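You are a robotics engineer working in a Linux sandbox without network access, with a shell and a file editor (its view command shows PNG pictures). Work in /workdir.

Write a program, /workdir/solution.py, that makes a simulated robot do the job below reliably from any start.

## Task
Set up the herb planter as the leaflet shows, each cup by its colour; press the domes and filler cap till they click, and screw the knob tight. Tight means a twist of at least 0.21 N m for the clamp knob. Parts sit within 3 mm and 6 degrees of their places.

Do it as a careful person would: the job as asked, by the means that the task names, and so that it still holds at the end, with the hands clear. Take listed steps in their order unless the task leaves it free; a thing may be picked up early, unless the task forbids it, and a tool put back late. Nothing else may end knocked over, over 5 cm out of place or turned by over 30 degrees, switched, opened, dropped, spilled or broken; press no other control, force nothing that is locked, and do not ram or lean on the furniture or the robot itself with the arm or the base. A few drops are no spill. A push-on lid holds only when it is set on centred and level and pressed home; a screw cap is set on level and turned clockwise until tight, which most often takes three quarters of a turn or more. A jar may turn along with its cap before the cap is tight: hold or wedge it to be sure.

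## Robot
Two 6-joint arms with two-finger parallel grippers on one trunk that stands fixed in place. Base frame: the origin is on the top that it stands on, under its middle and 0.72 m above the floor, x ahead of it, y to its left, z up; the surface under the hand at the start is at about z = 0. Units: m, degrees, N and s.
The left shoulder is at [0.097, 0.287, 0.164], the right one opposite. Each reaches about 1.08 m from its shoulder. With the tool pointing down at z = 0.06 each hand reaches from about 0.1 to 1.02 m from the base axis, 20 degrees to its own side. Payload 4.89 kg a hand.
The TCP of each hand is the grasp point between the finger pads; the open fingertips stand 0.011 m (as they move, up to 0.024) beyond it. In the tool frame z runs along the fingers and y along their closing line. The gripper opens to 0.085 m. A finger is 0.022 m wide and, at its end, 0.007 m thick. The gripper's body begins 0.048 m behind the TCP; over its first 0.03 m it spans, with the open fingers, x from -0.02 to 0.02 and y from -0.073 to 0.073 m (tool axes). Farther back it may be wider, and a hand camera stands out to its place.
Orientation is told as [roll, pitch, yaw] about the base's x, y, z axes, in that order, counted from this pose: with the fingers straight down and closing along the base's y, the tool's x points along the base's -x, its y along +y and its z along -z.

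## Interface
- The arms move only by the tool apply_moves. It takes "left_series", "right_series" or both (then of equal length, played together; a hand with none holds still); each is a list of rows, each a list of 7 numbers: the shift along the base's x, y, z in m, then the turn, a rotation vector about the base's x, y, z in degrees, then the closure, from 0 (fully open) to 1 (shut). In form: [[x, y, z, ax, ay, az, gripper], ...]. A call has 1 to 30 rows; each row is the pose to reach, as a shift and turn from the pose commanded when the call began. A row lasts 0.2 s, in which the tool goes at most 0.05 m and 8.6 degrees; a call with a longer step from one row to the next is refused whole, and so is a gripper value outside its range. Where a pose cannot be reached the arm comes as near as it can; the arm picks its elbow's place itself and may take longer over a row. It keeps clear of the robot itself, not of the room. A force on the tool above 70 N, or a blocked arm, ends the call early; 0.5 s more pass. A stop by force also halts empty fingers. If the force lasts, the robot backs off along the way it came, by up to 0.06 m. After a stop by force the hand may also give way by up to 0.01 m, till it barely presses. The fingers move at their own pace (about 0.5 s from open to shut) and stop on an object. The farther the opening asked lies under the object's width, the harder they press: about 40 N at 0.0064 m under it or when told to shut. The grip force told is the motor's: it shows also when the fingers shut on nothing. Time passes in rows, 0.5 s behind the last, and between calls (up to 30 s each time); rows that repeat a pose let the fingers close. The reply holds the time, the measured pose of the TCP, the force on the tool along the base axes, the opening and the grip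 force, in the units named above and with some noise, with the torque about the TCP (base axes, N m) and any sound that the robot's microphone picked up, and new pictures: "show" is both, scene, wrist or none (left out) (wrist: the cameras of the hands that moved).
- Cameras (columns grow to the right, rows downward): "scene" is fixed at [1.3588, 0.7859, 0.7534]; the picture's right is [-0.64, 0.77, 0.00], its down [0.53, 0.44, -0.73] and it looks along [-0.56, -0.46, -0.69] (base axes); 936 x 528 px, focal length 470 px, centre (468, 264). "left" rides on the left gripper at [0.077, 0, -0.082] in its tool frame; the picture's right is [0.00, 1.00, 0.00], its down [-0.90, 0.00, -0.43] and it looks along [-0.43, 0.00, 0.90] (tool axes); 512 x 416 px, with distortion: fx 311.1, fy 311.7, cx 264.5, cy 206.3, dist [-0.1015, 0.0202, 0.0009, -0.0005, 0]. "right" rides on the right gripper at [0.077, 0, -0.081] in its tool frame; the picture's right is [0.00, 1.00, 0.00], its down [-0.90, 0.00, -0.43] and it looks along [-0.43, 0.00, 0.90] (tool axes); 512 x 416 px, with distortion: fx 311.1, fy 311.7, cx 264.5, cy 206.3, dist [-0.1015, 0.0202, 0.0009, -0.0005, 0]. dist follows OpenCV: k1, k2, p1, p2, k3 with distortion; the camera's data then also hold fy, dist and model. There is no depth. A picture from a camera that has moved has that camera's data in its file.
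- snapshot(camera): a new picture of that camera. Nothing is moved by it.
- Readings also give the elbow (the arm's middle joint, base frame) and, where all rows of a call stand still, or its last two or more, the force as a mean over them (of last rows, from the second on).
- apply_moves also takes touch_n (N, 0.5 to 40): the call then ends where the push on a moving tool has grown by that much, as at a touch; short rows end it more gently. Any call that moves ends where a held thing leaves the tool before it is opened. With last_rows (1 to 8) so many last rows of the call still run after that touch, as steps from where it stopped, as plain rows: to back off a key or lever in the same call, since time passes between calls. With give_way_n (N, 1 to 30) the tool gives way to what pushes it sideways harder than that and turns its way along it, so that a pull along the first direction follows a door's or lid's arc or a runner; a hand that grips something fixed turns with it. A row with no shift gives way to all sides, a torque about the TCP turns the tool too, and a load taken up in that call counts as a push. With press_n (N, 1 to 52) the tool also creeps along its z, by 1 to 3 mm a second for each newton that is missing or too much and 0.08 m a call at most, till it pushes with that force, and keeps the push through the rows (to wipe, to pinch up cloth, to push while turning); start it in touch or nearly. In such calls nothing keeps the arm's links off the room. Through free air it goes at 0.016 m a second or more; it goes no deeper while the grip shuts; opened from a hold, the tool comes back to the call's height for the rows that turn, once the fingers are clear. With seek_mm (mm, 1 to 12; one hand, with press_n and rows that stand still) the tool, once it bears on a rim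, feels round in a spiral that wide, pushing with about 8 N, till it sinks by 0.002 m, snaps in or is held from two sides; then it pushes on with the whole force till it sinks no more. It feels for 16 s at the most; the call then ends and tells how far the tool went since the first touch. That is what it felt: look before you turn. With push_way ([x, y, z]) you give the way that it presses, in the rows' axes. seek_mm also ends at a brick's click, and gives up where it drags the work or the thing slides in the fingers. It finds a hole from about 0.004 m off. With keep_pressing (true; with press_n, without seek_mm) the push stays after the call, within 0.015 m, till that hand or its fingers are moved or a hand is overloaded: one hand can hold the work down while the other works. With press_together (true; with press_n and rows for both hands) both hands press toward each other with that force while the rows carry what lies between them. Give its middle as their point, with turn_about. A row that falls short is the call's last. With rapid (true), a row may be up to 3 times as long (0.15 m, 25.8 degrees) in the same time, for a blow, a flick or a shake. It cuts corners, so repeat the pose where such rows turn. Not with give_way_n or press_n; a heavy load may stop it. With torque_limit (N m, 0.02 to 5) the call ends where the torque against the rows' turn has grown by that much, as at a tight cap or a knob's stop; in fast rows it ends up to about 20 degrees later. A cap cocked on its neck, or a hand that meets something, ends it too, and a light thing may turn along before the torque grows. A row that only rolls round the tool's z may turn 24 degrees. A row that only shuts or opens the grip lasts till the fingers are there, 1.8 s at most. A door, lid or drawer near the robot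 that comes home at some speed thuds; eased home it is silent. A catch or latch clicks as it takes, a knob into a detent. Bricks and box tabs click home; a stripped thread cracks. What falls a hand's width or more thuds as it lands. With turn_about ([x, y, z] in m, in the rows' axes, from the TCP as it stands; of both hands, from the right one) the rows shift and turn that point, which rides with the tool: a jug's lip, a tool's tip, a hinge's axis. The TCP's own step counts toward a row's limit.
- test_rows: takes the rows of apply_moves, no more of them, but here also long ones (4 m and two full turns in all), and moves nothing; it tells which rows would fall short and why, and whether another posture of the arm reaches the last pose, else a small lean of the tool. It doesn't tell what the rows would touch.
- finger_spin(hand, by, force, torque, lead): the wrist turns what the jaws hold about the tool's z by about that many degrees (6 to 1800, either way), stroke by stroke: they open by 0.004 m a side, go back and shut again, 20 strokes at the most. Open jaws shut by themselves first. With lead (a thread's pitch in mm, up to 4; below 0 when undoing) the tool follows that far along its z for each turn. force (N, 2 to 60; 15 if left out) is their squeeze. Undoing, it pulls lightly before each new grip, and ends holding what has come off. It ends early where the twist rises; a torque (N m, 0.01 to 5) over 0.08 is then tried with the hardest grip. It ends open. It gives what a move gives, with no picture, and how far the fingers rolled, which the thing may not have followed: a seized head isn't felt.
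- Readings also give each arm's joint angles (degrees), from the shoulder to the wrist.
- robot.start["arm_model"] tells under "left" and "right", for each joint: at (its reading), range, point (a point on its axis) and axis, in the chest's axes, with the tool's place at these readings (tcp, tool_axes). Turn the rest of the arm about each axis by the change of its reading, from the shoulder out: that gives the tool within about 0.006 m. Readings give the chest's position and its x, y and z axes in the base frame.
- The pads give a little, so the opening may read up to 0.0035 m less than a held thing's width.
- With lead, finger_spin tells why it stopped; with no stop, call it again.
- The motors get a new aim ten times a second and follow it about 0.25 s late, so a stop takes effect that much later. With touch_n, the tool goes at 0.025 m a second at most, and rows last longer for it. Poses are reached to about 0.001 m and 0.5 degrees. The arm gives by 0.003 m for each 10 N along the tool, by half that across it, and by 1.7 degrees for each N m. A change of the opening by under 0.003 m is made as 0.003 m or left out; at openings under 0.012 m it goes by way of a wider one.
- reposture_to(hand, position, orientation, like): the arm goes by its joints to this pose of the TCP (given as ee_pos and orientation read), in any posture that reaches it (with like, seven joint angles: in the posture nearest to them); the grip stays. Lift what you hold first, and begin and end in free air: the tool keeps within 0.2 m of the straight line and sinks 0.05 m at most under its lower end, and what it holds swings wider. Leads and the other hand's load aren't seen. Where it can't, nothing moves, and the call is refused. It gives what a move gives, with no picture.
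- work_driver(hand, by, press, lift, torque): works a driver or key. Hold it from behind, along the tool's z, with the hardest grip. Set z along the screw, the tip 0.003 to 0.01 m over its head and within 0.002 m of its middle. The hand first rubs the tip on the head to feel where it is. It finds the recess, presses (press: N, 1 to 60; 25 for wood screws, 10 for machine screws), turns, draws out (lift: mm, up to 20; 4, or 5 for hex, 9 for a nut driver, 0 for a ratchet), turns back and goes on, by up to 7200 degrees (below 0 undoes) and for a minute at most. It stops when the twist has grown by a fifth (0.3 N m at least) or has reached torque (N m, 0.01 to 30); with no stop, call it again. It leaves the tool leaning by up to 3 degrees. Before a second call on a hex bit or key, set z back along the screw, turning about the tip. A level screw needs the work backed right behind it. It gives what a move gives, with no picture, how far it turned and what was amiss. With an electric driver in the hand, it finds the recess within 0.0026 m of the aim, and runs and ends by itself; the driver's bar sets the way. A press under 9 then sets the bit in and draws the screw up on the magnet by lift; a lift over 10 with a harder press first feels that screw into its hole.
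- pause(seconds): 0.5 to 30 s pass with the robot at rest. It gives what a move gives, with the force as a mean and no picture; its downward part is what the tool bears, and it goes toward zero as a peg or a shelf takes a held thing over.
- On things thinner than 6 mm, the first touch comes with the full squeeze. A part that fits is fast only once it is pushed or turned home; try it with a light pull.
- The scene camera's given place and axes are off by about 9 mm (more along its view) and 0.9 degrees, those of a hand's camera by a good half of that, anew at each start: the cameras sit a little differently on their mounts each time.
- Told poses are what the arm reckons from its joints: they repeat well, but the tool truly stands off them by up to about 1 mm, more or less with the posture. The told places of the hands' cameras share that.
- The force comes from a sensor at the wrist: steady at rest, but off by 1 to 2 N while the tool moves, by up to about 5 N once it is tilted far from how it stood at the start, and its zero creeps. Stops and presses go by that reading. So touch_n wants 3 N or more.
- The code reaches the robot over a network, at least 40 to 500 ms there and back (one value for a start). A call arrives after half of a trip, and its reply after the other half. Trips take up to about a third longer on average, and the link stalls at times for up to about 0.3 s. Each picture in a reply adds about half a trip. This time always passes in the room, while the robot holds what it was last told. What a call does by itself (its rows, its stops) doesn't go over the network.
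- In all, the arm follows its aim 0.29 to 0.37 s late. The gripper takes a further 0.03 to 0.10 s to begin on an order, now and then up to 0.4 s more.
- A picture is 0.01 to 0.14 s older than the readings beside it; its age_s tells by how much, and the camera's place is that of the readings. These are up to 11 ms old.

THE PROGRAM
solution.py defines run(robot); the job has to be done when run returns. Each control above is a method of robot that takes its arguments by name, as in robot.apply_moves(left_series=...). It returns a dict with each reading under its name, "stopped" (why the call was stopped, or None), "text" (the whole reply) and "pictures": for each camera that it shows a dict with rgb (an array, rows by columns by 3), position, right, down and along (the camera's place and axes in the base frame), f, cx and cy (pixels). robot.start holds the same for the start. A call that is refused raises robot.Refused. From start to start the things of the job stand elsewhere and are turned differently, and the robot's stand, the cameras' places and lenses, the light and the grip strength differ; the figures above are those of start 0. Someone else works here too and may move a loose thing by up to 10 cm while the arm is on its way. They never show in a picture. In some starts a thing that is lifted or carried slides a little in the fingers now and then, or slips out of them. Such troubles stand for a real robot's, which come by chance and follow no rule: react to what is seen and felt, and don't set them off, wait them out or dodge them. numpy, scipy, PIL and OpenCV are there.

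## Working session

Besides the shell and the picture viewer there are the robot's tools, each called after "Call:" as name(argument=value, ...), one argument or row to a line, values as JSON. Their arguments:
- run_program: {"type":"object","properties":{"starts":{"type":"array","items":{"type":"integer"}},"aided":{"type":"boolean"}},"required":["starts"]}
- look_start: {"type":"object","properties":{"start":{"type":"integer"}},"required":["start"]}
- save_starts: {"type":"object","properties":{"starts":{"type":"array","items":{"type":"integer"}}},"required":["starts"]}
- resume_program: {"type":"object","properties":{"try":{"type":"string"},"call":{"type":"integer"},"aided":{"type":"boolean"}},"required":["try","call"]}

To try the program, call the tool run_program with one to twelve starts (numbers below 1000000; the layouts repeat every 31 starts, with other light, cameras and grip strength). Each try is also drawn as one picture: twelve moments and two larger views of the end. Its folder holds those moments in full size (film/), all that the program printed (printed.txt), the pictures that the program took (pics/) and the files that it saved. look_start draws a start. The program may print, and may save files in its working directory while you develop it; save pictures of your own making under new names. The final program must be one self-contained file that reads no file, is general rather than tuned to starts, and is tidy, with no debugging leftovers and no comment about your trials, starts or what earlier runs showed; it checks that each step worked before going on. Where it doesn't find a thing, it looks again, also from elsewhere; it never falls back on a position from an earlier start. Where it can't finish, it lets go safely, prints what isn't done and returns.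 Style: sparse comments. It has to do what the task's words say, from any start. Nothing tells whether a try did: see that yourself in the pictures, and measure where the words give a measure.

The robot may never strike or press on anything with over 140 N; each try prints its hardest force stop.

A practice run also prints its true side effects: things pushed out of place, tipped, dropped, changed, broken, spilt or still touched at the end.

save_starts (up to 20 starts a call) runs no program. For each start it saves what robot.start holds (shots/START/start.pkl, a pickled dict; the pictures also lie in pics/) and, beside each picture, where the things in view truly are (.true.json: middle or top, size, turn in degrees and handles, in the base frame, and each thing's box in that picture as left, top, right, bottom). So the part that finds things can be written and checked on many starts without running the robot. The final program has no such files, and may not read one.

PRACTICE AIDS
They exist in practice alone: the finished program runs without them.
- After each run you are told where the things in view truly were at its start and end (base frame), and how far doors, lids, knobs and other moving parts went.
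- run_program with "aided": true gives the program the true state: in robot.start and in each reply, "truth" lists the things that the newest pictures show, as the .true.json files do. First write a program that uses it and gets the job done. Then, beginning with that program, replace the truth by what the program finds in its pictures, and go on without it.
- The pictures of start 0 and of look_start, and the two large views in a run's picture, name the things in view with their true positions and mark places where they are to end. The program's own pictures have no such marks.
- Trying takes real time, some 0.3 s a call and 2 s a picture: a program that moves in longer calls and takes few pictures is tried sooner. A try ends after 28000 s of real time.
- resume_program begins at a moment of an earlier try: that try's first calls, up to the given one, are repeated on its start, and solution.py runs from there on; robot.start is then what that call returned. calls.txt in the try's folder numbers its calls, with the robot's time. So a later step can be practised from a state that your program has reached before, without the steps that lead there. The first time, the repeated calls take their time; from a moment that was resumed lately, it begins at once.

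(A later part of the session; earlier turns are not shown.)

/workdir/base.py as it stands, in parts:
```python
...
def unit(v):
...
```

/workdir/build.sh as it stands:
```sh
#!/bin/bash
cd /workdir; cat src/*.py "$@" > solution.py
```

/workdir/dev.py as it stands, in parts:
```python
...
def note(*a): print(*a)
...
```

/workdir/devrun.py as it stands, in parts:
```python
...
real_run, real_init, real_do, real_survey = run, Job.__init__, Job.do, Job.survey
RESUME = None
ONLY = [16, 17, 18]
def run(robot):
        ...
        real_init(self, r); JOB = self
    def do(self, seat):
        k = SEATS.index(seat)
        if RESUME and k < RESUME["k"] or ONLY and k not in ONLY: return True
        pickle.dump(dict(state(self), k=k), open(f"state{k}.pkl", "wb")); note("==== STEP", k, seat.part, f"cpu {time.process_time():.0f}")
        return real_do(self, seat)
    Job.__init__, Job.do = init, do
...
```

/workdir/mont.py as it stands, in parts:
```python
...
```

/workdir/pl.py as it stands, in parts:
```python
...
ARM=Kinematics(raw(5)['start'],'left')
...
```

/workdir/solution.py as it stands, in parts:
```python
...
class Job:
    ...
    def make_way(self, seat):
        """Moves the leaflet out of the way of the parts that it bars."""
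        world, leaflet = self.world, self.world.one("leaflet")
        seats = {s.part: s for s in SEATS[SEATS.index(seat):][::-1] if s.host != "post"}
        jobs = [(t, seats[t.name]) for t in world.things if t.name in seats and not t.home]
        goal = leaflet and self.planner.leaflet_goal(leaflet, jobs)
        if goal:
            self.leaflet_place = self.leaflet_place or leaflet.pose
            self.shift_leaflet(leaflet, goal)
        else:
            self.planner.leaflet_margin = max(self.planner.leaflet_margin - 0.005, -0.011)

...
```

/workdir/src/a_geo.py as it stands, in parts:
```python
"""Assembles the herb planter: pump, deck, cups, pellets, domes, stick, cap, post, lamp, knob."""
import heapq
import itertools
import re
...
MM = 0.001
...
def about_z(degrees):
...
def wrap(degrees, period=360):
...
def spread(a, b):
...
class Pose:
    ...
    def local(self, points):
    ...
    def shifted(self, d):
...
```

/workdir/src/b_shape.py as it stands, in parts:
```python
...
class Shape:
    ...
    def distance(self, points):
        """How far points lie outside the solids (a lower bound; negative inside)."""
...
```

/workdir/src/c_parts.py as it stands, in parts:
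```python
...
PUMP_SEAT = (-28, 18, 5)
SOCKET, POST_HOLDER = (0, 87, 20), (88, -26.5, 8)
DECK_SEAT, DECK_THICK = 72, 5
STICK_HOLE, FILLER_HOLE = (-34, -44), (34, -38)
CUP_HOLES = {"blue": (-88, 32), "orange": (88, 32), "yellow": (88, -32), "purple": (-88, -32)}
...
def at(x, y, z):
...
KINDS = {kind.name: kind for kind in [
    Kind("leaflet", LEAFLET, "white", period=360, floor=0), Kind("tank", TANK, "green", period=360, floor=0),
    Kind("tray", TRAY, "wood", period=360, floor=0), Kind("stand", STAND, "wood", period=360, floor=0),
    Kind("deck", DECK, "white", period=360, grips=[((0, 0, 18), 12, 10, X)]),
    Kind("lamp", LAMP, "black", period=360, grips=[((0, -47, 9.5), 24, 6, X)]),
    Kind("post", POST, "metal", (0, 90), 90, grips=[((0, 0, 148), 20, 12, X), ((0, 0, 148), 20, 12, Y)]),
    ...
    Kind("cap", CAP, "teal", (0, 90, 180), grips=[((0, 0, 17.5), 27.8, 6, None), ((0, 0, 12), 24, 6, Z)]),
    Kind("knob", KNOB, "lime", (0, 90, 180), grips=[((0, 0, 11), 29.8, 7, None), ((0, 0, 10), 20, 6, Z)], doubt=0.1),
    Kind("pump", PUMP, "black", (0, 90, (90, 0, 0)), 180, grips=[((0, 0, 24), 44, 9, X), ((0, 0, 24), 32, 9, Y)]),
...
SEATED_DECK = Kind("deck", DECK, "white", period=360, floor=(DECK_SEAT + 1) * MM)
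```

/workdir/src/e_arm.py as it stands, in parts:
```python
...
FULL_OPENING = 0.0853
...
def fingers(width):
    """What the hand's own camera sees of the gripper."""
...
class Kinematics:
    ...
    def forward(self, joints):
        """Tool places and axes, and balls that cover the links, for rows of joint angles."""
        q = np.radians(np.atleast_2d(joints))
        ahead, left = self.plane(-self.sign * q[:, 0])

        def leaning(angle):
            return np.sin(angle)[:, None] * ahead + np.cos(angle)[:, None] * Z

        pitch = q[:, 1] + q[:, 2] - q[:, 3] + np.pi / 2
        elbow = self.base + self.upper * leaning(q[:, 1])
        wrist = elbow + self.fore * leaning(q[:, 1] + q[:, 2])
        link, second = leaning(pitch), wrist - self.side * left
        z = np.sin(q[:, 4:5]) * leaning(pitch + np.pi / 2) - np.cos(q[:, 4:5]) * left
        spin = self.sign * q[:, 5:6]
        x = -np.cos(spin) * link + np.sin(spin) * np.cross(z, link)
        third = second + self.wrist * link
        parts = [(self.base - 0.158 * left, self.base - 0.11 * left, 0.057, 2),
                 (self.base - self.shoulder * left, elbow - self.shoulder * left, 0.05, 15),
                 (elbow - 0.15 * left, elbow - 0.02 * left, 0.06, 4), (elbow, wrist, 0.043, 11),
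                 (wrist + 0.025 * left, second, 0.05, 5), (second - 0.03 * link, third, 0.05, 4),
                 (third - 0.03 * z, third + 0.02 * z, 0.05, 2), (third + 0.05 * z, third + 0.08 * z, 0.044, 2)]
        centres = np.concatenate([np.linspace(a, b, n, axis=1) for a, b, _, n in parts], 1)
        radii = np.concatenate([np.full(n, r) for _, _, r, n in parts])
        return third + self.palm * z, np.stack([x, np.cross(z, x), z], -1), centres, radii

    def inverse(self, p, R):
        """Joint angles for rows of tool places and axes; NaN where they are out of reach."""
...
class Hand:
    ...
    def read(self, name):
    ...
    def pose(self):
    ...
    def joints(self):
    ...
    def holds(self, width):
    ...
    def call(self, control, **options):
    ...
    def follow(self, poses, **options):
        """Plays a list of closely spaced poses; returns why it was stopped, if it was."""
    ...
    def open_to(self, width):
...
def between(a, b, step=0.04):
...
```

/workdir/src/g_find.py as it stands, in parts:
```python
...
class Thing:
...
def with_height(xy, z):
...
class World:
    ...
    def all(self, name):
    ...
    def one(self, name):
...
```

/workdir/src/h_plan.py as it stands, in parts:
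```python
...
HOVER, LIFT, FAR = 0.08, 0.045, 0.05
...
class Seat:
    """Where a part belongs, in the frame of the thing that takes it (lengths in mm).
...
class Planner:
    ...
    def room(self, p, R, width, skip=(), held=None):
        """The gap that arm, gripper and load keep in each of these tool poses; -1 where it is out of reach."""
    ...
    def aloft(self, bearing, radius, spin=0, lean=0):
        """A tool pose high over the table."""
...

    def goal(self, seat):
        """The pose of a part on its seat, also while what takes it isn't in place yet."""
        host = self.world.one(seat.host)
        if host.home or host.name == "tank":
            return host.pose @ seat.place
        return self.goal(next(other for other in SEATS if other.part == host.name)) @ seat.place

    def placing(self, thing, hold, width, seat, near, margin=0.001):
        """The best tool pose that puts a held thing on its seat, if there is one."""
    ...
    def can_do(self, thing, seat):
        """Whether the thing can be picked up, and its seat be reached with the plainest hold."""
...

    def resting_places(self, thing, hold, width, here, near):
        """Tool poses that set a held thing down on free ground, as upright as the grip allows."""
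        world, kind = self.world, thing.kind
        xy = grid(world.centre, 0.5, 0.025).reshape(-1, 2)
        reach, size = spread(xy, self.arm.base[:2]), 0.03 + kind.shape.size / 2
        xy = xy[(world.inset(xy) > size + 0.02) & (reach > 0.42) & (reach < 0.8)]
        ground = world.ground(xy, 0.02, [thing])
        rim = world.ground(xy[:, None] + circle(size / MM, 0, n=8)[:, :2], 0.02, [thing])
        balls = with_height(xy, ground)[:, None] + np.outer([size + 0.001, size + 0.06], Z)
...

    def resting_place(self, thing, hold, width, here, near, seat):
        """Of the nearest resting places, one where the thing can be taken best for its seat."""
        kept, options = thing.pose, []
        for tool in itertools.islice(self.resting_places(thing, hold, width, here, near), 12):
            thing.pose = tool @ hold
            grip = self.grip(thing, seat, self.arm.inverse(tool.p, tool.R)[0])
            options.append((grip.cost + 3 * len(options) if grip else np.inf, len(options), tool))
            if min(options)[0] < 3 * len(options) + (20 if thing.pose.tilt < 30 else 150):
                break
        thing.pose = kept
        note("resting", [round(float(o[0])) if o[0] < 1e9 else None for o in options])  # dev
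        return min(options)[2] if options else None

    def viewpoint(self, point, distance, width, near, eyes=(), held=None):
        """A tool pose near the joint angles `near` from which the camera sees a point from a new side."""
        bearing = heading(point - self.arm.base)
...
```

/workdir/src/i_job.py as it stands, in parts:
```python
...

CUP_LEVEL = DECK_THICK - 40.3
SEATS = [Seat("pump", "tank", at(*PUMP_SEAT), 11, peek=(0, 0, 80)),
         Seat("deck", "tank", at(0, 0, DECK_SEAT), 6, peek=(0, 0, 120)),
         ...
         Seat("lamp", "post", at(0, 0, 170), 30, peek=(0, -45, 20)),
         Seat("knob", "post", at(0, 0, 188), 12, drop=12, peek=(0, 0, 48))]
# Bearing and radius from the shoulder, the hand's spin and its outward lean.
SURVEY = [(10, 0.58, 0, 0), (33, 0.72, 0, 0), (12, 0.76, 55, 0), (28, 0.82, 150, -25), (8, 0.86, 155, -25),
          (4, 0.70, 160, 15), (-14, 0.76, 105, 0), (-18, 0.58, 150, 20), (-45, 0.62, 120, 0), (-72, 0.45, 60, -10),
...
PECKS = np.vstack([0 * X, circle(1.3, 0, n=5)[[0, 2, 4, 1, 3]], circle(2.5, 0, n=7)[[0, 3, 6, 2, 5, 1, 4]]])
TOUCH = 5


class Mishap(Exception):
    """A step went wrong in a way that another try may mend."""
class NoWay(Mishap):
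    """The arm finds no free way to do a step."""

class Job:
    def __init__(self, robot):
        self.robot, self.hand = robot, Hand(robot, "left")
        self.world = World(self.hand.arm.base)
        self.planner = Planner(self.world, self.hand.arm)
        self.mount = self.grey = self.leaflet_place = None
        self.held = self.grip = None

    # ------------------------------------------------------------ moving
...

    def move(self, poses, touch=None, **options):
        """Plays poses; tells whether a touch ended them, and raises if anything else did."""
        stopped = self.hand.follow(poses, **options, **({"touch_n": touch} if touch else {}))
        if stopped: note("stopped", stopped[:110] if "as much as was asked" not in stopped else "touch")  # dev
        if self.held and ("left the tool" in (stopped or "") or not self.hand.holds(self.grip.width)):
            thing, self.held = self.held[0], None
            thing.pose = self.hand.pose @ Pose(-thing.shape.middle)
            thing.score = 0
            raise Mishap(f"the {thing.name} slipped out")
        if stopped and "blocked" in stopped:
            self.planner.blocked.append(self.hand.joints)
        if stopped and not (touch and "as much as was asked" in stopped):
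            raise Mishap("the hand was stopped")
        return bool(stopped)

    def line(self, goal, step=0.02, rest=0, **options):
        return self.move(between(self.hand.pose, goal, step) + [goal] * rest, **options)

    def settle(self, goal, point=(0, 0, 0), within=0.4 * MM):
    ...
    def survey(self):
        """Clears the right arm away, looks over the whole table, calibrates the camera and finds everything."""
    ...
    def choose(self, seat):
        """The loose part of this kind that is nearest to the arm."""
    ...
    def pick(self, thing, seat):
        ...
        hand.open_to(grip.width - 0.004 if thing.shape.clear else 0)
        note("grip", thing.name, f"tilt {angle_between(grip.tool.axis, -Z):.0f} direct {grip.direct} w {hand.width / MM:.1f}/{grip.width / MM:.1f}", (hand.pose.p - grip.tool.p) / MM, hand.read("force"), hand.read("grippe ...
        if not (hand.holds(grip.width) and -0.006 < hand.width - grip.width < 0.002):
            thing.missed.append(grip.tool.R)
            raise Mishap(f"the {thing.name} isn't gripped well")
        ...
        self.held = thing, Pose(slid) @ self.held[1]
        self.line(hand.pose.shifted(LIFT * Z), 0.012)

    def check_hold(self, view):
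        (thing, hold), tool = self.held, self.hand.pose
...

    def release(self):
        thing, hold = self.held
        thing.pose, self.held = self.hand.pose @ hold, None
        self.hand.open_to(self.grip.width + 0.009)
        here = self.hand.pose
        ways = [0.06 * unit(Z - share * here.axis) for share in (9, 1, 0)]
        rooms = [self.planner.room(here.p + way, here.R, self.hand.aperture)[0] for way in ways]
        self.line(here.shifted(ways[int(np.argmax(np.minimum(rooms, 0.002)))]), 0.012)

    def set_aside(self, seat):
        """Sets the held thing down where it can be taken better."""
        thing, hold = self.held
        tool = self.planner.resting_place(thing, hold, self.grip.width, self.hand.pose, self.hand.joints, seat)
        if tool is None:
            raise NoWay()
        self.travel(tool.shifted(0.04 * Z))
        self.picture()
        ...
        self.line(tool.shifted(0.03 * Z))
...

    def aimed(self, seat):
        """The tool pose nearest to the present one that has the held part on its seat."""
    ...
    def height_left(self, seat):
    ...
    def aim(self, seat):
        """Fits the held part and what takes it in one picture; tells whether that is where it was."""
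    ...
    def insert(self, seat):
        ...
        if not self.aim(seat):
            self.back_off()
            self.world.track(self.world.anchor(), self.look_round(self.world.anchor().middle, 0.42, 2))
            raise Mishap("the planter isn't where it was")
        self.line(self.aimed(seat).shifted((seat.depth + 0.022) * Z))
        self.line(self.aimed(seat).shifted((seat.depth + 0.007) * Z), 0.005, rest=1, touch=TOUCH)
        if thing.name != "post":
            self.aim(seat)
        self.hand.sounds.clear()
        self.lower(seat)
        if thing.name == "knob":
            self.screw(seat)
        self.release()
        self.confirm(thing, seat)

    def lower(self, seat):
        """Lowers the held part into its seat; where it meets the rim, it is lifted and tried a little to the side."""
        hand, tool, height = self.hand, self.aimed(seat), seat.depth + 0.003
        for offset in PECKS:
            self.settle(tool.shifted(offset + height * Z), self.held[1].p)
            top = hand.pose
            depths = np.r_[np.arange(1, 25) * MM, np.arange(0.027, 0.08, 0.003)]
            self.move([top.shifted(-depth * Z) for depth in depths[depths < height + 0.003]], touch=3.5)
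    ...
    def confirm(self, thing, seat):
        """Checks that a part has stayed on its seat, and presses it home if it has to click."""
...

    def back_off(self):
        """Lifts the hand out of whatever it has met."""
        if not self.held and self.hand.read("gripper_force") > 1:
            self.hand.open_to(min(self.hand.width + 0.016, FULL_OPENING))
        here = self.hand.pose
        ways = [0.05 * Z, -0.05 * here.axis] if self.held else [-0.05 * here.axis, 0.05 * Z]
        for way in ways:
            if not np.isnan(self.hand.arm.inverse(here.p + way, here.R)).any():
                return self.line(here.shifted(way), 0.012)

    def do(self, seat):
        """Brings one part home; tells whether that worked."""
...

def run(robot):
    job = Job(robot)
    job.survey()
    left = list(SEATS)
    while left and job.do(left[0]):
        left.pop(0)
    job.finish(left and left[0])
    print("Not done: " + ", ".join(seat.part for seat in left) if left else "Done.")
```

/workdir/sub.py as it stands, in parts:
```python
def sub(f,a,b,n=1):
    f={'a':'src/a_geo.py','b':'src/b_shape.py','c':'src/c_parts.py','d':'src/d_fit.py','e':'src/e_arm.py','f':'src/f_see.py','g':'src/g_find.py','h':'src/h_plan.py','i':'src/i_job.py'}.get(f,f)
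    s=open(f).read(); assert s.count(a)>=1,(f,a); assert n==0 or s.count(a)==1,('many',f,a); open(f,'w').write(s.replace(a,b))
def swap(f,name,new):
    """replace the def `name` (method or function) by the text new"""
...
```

```bash
cd /workdir && cat > /tmp/e1.py <<'EOF'
from sub import *
sub('i','''Seat("knob", "post", at(0, 0, 188), 12, drop=12, peek=(0, 0, 48))]''','''Seat("knob", "post", at(0, 0, 188), 12, drop=7.4, peek=(0, 0, 48))]''')
sub('i','(33, 0.72, 0, 0), (12, 0.76, 55, 0), (28, 0.82, 150, -25)','(28, 0.67, 10, 6), (12, 0.76, 55, 0), (20, 0.82, 165, -30)')
sub('i','TOUCH = 5\n','TOUCH, THREAD, TIGHT = 5, 1.5, 0.29\n')
sub('i','''class Job:''','''class Slip(Mishap):
    """The held thing has left the fingers."""


class Job:''')
swap('i','move','''
    def move(self, poses, touch=None, **options):
        """Plays poses; tells whether a touch ended them, and raises if anything else did."""
        stopped = self.hand.follow(poses, **options, **({"touch_n": touch} if touch else {}))
        if stopped: note("stopped", stopped[:110] if "as much as was asked" not in stopped else "touch")  # dev
        self.check_grip(stopped)
        if stopped and "blocked" in stopped:
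            self.planner.blocked.append(self.hand.joints)
        if stopped and not (touch and "as much as was asked" in stopped):
            raise Mishap("the hand was stopped")
        return bool(stopped)

    def check_grip(self, stopped=None):
        if self.held and ("left the tool" in (stopped or "") or not self.hand.holds(self.grip.width)):
            (thing, hold), self.held = self.held, None
            thing.pose, thing.score = self.hand.pose @ hold, 0
            raise Slip(f"the {thing.name} slipped out")
''')
swap('i','roll','''
    def twist(self, **options):
        """Turns the knob slowly clockwise; tells whether that took the twist of a tight knob."""
        start, centre = self.hand.pose, (self.hand.pose @ self.held[1]).p
        poses = [Pose(centre, about_z(-angle)) @ Pose(-centre) @ start for angle in np.linspace(0.7, 21, 30)]
        stopped = self.hand.follow(poses, torque_limit=TIGHT, **options)
        note("twist", options, f"{wrap(self.hand.pose.yaw - start.yaw):.1f}", self.hand.read("moment") * 100, self.hand.read("force"), stopped)  # dev
        return "torque grew" in (stopped or "")
''')
swap('i','screw','''
    def screw(self):
        """Spins the knob down its thread and twists it tight; one that jams early is taken off again."""
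        hand, turned = self.hand, 0
        for _ in range(8):
            reply = hand.call("finger_spin", hand="left", by=540, force=20, torque=TIGHT / 2, lead=THREAD)
            turned += reply["fingers rolled"]
            hand.open_to(0)
            note("spin", turned, f"left {self.height_left(SEATS[-1]) / MM:.1f} q {hand.joints[5]:.0f} w {hand.width / MM:.1f}", hand.read("moment") * 100, hand.read("force"), reply["stopped"])  # dev
            self.check_grip()
            if reply["stopped"] and (self.twist() or abs(hand.read("moment")[2]) > TIGHT / 2 and self.regrip_and_twist()):
                if turned > 1500:
                    return
                break
            if turned > 2900:
                break
        reply = hand.call("finger_spin", hand="left", by=-1800, force=20, lead=-THREAD)
        note("undo", hand.said)  # dev
        raise Mishap("the knob doesn't run on its thread")

    def regrip_and_twist(self):
        """Twists again while pressing down, which keeps the planter from turning along."""
        self.hand.open_to(self.grip.width + 0.009)
        self.hand.open_to(0)
        return self.twist(press_n=25)
''')
swap('i','release','''
    def release(self):
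        if self.held:
            (thing, hold), self.held = self.held, None
            thing.pose = self.hand.pose @ hold
        self.hand.open_to(self.grip.width + 0.009)
        here = self.hand.pose
        ways = [0.06 * unit(Z - share * here.axis) for share in (9, 1, 0)]
        rooms = [self.planner.room(here.p + way, here.R, self.hand.aperture)[0] for way in ways]
        self.line(here.shifted(ways[int(np.argmax(np.minimum(rooms, 0.002)))]), 0.012)
''')
sub('i','''        tool = self.planner.resting_place(thing, hold, self.grip.width, self.hand.pose, self.hand.joints, seat)
        if tool is None:
            raise NoWay()
''','''        tool = self.planner.resting_place(thing, hold, self.grip.width, self.hand.pose, self.hand.joints, seat)
        tool = tool or self.grip.tool
''')
sub('i','''        self.line(self.aimed(seat).shifted((seat.depth + 0.022) * Z))
        self.line(self.aimed(seat).shifted((seat.depth + 0.007) * Z), 0.005, rest=1, touch=TOUCH)
        if thing.name != "post":
            self.aim(seat)
        self.hand.sounds.clear()
        self.lower(seat)
        if thing.name == "knob":
            self.screw(seat)
        self.release()
        self.confirm(thing, seat)
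''','''        self.hand.sounds.clear()
        with contextlib.suppress(Slip):
            self.line(self.aimed(seat).shifted((seat.depth + 0.022) * Z))
            self.line(self.aimed(seat).shifted((seat.depth + 0.007) * Z), 0.005, rest=1, touch=TOUCH)
            if thing.name != "post":
                self.aim(seat)
            self.lower(seat)
            if thing.name == "knob":
                self.screw()
                thing.home = True
        self.release()
        if thing.name != "knob":
            self.confirm(thing, seat)
''')
sub('i','''        self.line(hand.pose.shifted(LIFT * Z), 0.012)

    def check_hold''','''        if self.lift(LIFT * Z):
            raise Mishap(f"the {thing.name} is stuck")

    def lift(self, way):
        """Lifts the held thing; where it turns out to be fast in the planter, it is let go. Tells whether it was."""
        start, thing, tank = self.hand.pose, self.held[0], self.world.one("tank")
        near = tank.shape.distance(tank.pose.local(with_height(start.p[:2], 0.03))) < 0.02
        stuck = self.line(start.shifted(way), 0.012, touch=4 + 2 * thing.failures if near else None)
        if stuck:
            self.line(start)
            self.release()
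        return stuck

    def check_hold''')
swap('i','back_off','''
    def back_off(self):
        """Lifts the hand out of whatever it has met."""
        if not self.held and self.hand.read("gripper_force") > 1:
            self.hand.open_to(min(self.hand.width + 0.016, FULL_OPENING))
        here = self.hand.pose
        ways = [0.05 * Z, -0.05 * here.axis] if self.held else [-0.05 * here.axis, 0.05 * Z]
        for way in ways:
            if not np.isnan(self.hand.arm.inverse(here.p + way, here.R)).any():
                return self.lift(way) if self.held else self.line(here.shifted(way), 0.012)
''')
swap('i','do','''
    def attempt(self, action, *arguments):
        """Runs an action; returns the mishap that ended it, if one did."""
        try:
            action(*arguments)
        except (Mishap, self.robot.Refused) as mishap:
            note("MISHAP", action.__name__, type(mishap).__name__, mishap)  # dev
            return mishap
        return None

    def advance(self, seat, early):
        """Takes a part one move on: to its seat or, if it is too early or the hold is poor, to a better place."""
        if not self.held:
            self.part, self.tries = self.choose(seat), 0
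            self.pick(self.part, seat)
        self.tries += 1
        if self.grip.direct and self.tries <= 3 and not early:
            self.insert(seat)
        else:
            self.set_aside(seat)

    def do(self, seat, early=False):
        """Brings one part home or, early, within easy reach; tells whether that worked."""
        self.part = None
        for _ in range(4 if early else 9):
            if early and not self.held and self.planner.handy(seat):
                return True
            mishap = self.attempt(self.advance, seat, early)
            if self.part and self.part.home:
                return True
            if mishap:
                if self.part:
                    self.part.failures += 1
                self.attempt(self.back_off)
                if isinstance(mishap, NoWay) and not self.held:
                    self.attempt(self.make_way, seat)
        self.let_go(seat)
        return False

    def let_go(self, seat):
        for _ in range(3):
            if self.held:
                self.attempt(self.set_aside, seat)
        if self.held:
            self.attempt(self.line, self.hand.pose.shifted(-self.hand.pose.p[2] * Z), 0.005, 0, TOUCH)
            self.attempt(self.release)
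''')
swap('i','finish','''
    def finish(self):
        """Puts the leaflet back and lifts the hand clear."""
        for _ in range(3):
            if not self.attempt(self.restore_leaflet):
                break
            self.attempt(self.back_off)
        self.attempt(self.travel, self.planner.aloft(-15, 0.5))
''')
swap('i','run','''
def run(robot):
    job, left = Job(robot), list(SEATS)
    job.survey()
    for step in STEPS:
        if step[0].part == "post":
            for seat in SEATS[:-3:-1]:
                job.do(seat, early=True)
        for seat in 2 * step:
            if seat in left and job.do(seat):
                left.remove(seat)
        if set(step) & set(left):
            break
    job.finish()
    print("Not done: " + ", ".join(seat.part for seat in left) if left else "Done.")
''')
sub('i','''    def line(self, goal, step=0.02, rest=0, **options):
        return self.move(between(self.hand.pose, goal, step) + [goal] * rest, **options)''','''    def line(self, goal, step=0.02, rest=0, touch=None):
        return self.move(between(self.hand.pose, goal, step) + [goal] * rest, touch)''')
sub('i','''        self.held = self.grip = None
''','''        self.held = self.grip = self.part = self.tries = None
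''')
s=open('src/i_job.py').read()
a=s.index('SEATS = [Seat("pump"'); b=s.index('# Bearing and radius')
s=s[:a]+'''STEPS = [[Seat("pump", "tank", at(*PUMP_SEAT), 11, peek=(0, 0, 80))],
         [Seat("deck", "tank", at(0, 0, DECK_SEAT), 6, peek=(0, 0, 120))],
         [Seat(colour, "deck", at(*hole, DECK_THICK - 40.3), 40.3, 16, 4) for colour, hole in CUP_HOLES.items()],
         [Seat("pellet", colour, at(0, 0, 6.5), 50, 46, 12) for colour in CUP_HOLES],
         [Seat("dome", colour, at(0, 0, 49.5), 20, 8, clicks=True) for colour in CUP_HOLES],
         [Seat("stick", "deck", at(*STICK_HOLE, DECK_THICK - 49.7), 49.7, 53, 8),
          Seat("cap", "deck", at(*FILLER_HOLE, DECK_THICK - 9.4), 9.4, 8, 1.5, clicks=True)],
         [Seat("post", "tank", at(*SOCKET), 40, drop=25, peek=(0, -38, 55))],
         [Seat("lamp", "post", at(0, 0, 170), 30, peek=(0, -45, 20))],
         [Seat("knob", "post", at(0, 0, 188), 12, drop=7.4, peek=(0, 0, 48))]]
SEATS = sum(STEPS, [])
'''+s[b:]
s=s.replace('CUP_LEVEL = DECK_THICK - 40.3\n','')
open('src/i_job.py','w').write(s)
sub('a','import heapq\n','import contextlib\nimport heapq\n')
sub('c','((0, 0, 11), 29.8, 7, None)','((0, 0, 11), 29.8, 5.5, None)')
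sub('e','''                 (self.base - self.shoulder * left, elbow - self.shoulder * left, 0.05, 15),
''','''                 (self.base - self.shoulder * left, neck - self.shoulder * left, 0.05, 12),
                 (neck - self.shoulder * left, elbow - self.shoulder * left, 0.069, 4),
''')
sub('e','''        third = second + self.wrist * link
        parts''','''        third, neck = second + self.wrist * link, elbow - 0.09 * leaning(q[:, 1])
        parts''')
sub('h','''    def resting_places(self''','''    @contextlib.contextmanager
    def foreseeing(self, seat):
        """Lets the post and the lamp stand where they will by the time of a seat's step."""
        world, things = self.world, self.world.things
        world.things = things + [Thing(KINDS[s.part], self.goal(s)) for s in SEATS[-3:SEATS.index(seat)]
                                 if seat.host == "post" and not world.one(s.part).home]
        yield
        world.things = things

    def handy(self, seat):
        """Whether a part will be easy to take when its step has come."""
        thing = self.world.one(seat.part)
        if not (thing and thing.score):
            return False
        with self.foreseeing(seat):
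            grip = self.grip(thing, seat, np.zeros(6))
        return bool(grip and grip.direct and (seat.part == "lamp" or spread(thing.middle, self.arm.base) < 0.82))

    def resting_places(self''')
swap('h','resting_place','''
    def resting_place(self, thing, hold, width, here, near, seat):
        """Of the nearest resting places, one where the thing can be taken best for its seat."""
        kept, options = thing.pose, []
        for tool in itertools.islice(self.resting_places(thing, hold, width, here, near), 12):
            thing.pose = tool @ hold
            with self.foreseeing(seat):
                grip = self.grip(thing, seat, self.arm.inverse(tool.p, tool.R)[0])
            options.append((grip.cost + 3 * len(options) if grip else np.inf, len(options), tool))
            if min(options)[0] < 3 * len(options) + (20 if thing.pose.tilt < 30 else 150):
                break
        thing.pose = kept
        note("resting", [round(float(o[0])) if o[0] < 1e9 else None for o in options])  # dev
        return min(options)[2] if options else None
''')
EOF
cp -r src /tmp/src_016 && python /tmp/e1.py && cat t3.py && cat dev.py | head -40
```

```text
exec(open('dev.py').read())
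BASE=np.array([.06,.42,.164])
def world(s,skip=()):
    W=World(BASE); th,W.edges=pickle.load(open(f'v/world{s}.pkl','rb')); W.things=[Thing(KINDS[n],Pose(p,R),sc) for n,p,R,sc in th if n not in skip]; return W
def tiles(W,vs,t,n=3,size=200):
    out=[]
    for v in W.best_views(vs,t.kind,t.pose,[t])[:n]: out.append(draw(v,[(t.shape,t.pose)],size=size,pad=25))
    return out+[np.zeros((size,size,3),np.uint8)]*(n-len(out))
def why(P,T,width,skip=()):
    q=P.arm.inverse(T.p,T.R)
    if np.isnan(q[0,0]): return 'IK'
    b=gripper_balls(width); _,_,l,r=P.arm.forward(q); c=np.vstack([T(b[:,:3]),l[0]]); r=np.r_[b[:,3],r+.004]; best=(9,)
    for t in P.world.things+[None]:
        if t in skip: continue
        d=(t.kind.body.distance(t.pose.local(c)) if t else c[:,2])-r; k=d.argmin()
        best=min(best,(round(float(d[k])*1e3,1),t.name if t else 'table',f'g{k}' if k<len(b) else f'l{k-len(b)}'))
    return best
import glob,pickle,json,sys,os
for f in sorted(glob.glob('/workdir/src/*.py')): exec(compile(open(f).read(),f,'exec'))
def note(*a): print(*a)
from mont import mont,load
np.set_printoptions(precision=4,suppress=True,linewidth=160)
def rough_mask(v):
    m=np.ones(v.clear.shape,np.uint8)
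    cv2.fillPoly(m,[np.array([[0,416],[0,385],[50,362],[100,295],[135,272],[150,310],[85,416]]),np.array([[512,416],[512,385],[460,345],[405,275],[375,275],[365,310],[430,416]])],0)
    m[:2]=0;m[-2:]=0;m[:,:2]=0;m[:,-2:]=0
    v.clear=m; return v
def V(f,mount=None): return rough_mask(View(pickle.load(open(f,'rb')),mount))
def draw(v,items,zoom=3,crop=True,pad=12,size=None):
    im=v.rgb[...,::-1].astype(np.uint8); uvs=[]
    for shape,pose in items:
        i,o=shape.visible(pose.local(v.pose.p)); uvs.append((v.project(pose(shape.points[i])),o))
    al=np.vstack([u for u,o in uvs]) if uvs else None
    if crop:
        lo=np.clip(al.min(0)-pad,0,np.array(im.shape[1::-1])-20).astype(int); hi=np.clip(al.max(0)+pad,lo+20,im.shape[1::-1]).astype(int)
    else: lo=np.zeros(2,int); hi=np.array(im.shape[1::-1])
    if size: zoom=size/max(hi-lo)
    im=cv2.resize(im[lo[1]:hi[1],lo[0]:hi[0]],None,fx=zoom,fy=zoom,interpolation=cv2.INTER_CUBIC)
    for uv,o in uvs:
        for p,q in zip((uv-lo+.5)*zoom-.5,o): cv2.circle(im,(int(p[0]*16),int(p[1]*16)),12,(255,255,0) if q else (255,0,255),-1,cv2.LINE_AA,4)
    return im
def ortho(v,pose,z,xr,yr,res=.25):
    xs=np.arange(xr[0],xr[1],res); ys=np.arange(yr[1],yr[0],-res)
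    P=np.stack([*np.meshgrid(xs,ys),np.full((len(ys),len(xs)),z)],-1)*MM
    im=sample(v.rgb,v.project(pose(P)))[...,::-1].clip(0,255).astype(np.uint8).copy()
    for x in range(int(np.ceil(xr[0]/10))*10,int(xr[1]),10):
        u=int((x-xr[0])/res); cv2.line(im,(u,0),(u,6),(0,255,255)); 
        if x%20==0: cv2.putText(im,str(x),(u-10,28),0,.4,(0,255,255))
    for y in range(int(np.ceil(yr[0]/10))*10,int(yr[1]),10):
        u=int((yr[1]-y)/res); cv2.line(im,(0,u),(6,u),(0,255,255)); cv2.putText(im,str(y),(8,u+4),0,.4,(0,255,255))
    return im
def fit_dims(groups,make,dims,free,reaches=(6,4,3,2,2,2),step=2.,slack_d=3,verbose=True):
    """groups: [views,pose,slack]"""
    from scipy.optimize import least_squares
    dims=dict(dims); orig=Shape.counts
    for reach in reaches:
        Shape.counts=staticmethod(orig); keep={}
```

```bash
cd /workdir && grep -n "def \|^class" src/i_job.py && grep -n "foreseeing\|def handy" src/h_plan.py && grep -n neck src/e_arm.py
```

```text
24:class Mishap(Exception):
28:class NoWay(Mishap):
32:class Slip(Mishap):
36:class Job:
37:    def __init__(self, robot):
47:    def span(self):
50:    def move(self, poses, touch=None, **options):
61:    def check_grip(self, stopped=None):
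67:    def line(self, goal, step=0.02, rest=0, touch=None):
70:    def settle(self, goal, point=(0, 0, 0), within=0.4 * MM):
78:    def travel(self, goal):
81:        def path(a, b):
98:    def picture(self):
106:    def look(self):
111:    def go_to_see(self, point, distance, views=(), near=None, eyes=()):
120:    def look_round(self, point, distance, count):
127:    def survey(self):
140:        def seen():
159:    def look_for(self, name, around=None):
180:    def check_large(self, views, point, radius):
186:    def check_around(self, point):
197:    def choose(self, seat):
212:    def sight(self, thing, views):
221:    def pick(self, thing, seat):
263:    def lift(self, way):
273:    def check_hold(self, view):
280:    def release(self):
290:    def set_aside(self, seat):
307:    def aimed(self, seat):
317:    def height_left(self, seat):
320:    def aim(self, seat):
329:    def insert(self, seat):
353:    def lower(self, seat):
369:    def press_home(self, thing, seat):
388:    def twist(self, **options):
396:    def screw(self):
415:    def regrip_and_twist(self):
421:    def shows_seated(self, thing, seat, views):
433:    def confirm(self, thing, seat):
453:    def shift_leaflet(self, leaflet, goal):
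478:    def see_leaflet(self, leaflet):
488:    def make_way(self, seat):
500:    def restore_leaflet(self):
512:    def back_off(self):
522:    def attempt(self, action, *arguments):
531:    def advance(self, seat, early):
542:    def do(self, seat, early=False):
560:    def let_go(self, seat):
568:    def finish(self):
577:def run(robot):
175:    def foreseeing(self, seat):
183:    def handy(self, seat):
188:        with self.foreseeing(seat):
228:            with self.foreseeing(seat):
73:        third, neck = second + self.wrist * link, elbow - 0.09 * leaning(q[:, 1])
75:                 (self.base - self.shoulder * left, neck - self.shoulder * left, 0.05, 12),
76:                 (neck - self.shoulder * left, elbow - self.shoulder * left, 0.069, 4),
```

```bash
cd /workdir && cat > /tmp/e2.py <<'EOF'
from sub import *
swap('h','goal','''
    def goal(self, seat):
        """The pose of a part on its seat, also while what takes it isn't in place yet."""
        host = self.world.one(seat.host)
        if seat.host == "tank" or host and host.home:
            return host.pose @ seat.place
        return self.goal(next(other for other in SEATS if other.part == seat.host)) @ seat.place
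''')
sub('h','''                                 if seat.host == "post" and not world.one(s.part).home]''','''                                 if not any(thing.home for thing in world.all(s.part))]''')
EOF
python /tmp/e2.py; ls v/world*.pkl | wc -l; cat > v/t40.py <<'EOF'
import sys; exec(open('pl.py').read())
def note(*a): pass
for s in map(int,sys.argv[1:]):
    W=world(s); P=Planner(W,ARM); out=[]; t0=time.time()
    for seat in SEATS:
        loose=[t for t in W.all(seat.part) if not t.home]
        if not loose: out.append(seat.part+':missing'); continue
        if seat.part=='post':
            out.append('handy:'+''.join('KL'[i] if P.handy(x) else '-' for i,x in enumerate(SEATS[:-3:-1])))
            k=W.one('knob'); 
            if k and not P.can_do(k,SEATS[-1]): out.append('knob barred early')
        t=min(loose,key=lambda t:spread(t.middle,W.base))
        if seat.part!='knob' and not P.can_do(t,seat):
            L=W.one('leaflet'); keep=L.pose; L.pose=keep.shifted(Z); ok=P.can_do(t,seat); L.pose=keep
            out.append(f'{seat.part}>{seat.host}:'+('leaflet' if ok else 'NOWAY'))
        t.pose=P.goal(seat); t.home=True
        if t.name=='deck': t.kind=SEATED_DECK
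    print(s,out,f'{time.time()-t0:.0f}s',flush=True)
EOF
(python v/t40.py $(seq 0 15) > /tmp/a.txt 2>&1 & python v/t40.py $(seq 16 30) > /tmp/b.txt 2>&1; wait); cat /tmp/a.txt /tmp/b.txt
```

```text
34
0 ['handy:-L'] 3s
1 ['handy:-L'] 3s
2 ['handy:KL'] 4s
3 ['handy:-L'] 4s
4 ['handy:-L'] 4s
5 ['handy:-L'] 4s
6 ['pump>tank:leaflet', 'handy:-L'] 3s
7 ['handy:-L'] 3s
8 ['orange>deck:leaflet', 'handy:-L'] 5s
9 ['handy:-L'] 4s
10 ['handy:KL'] 4s
11 ['handy:-L'] 4s
12 ['handy:-L'] 3s
13 ['handy:-L'] 4s
14 ['handy:KL'] 4s
15 ['handy:-L'] 4s
16 ['handy:-L'] 6s
17 ['handy:-L'] 4s
18 ['pump>tank:leaflet', 'pellet>purple:leaflet', 'handy:-L'] 5s
19 ['dome>purple:leaflet', 'handy:-L'] 6s
20 ['handy:-L'] 3s
21 ['handy:-L'] 4s
22 ['handy:-L'] 3s
23 ['handy:KL'] 3s
24 ['handy:KL'] 3s
25 ['handy:-L'] 3s
26 ['handy:KL'] 3s
27 ['handy:-L'] 5s
28 ['handy:-L'] 4s
29 ['handy:-L'] 3s
30 ['handy:KL'] 4s
```

```bash
cd /workdir && cat > /tmp/e3.py <<'EOF'
from sub import *
sub('i',''' for s in SEATS[SEATS.index(seat):][::-1] if s.host != "post"}''',''' for s in SEATS[SEATS.index(seat):][::-1]}''')
sub('devrun.py','ONLY = [16, 17, 18]','ONLY = None')
sub('devrun.py','def do(self, seat):','def do(self, seat, early=False):')
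sub('devrun.py','''open(f"state{k}.pkl", "wb")); note("==== STEP", k, seat.part, f"cpu {time.process_time():.0f}")
        return real_do(self, seat)''','''open(f"state{k}{'e' * early}.pkl", "wb")); note("==== STEP", 15.5 if early else k, seat.part, f"cpu {time.process_time():.0f}")
        return real_do(self, seat, early)''')
EOF
python /tmp/e3.py; ./build.sh devrun.py; python -m pyflakes solution.py 2>/dev/null | head; python -c "import ast;ast.parse(open('solution.py').read())"; df -h /workdir | tail -1
```

```text
/dev/vda        252G  4.8G   77G   6% /
```

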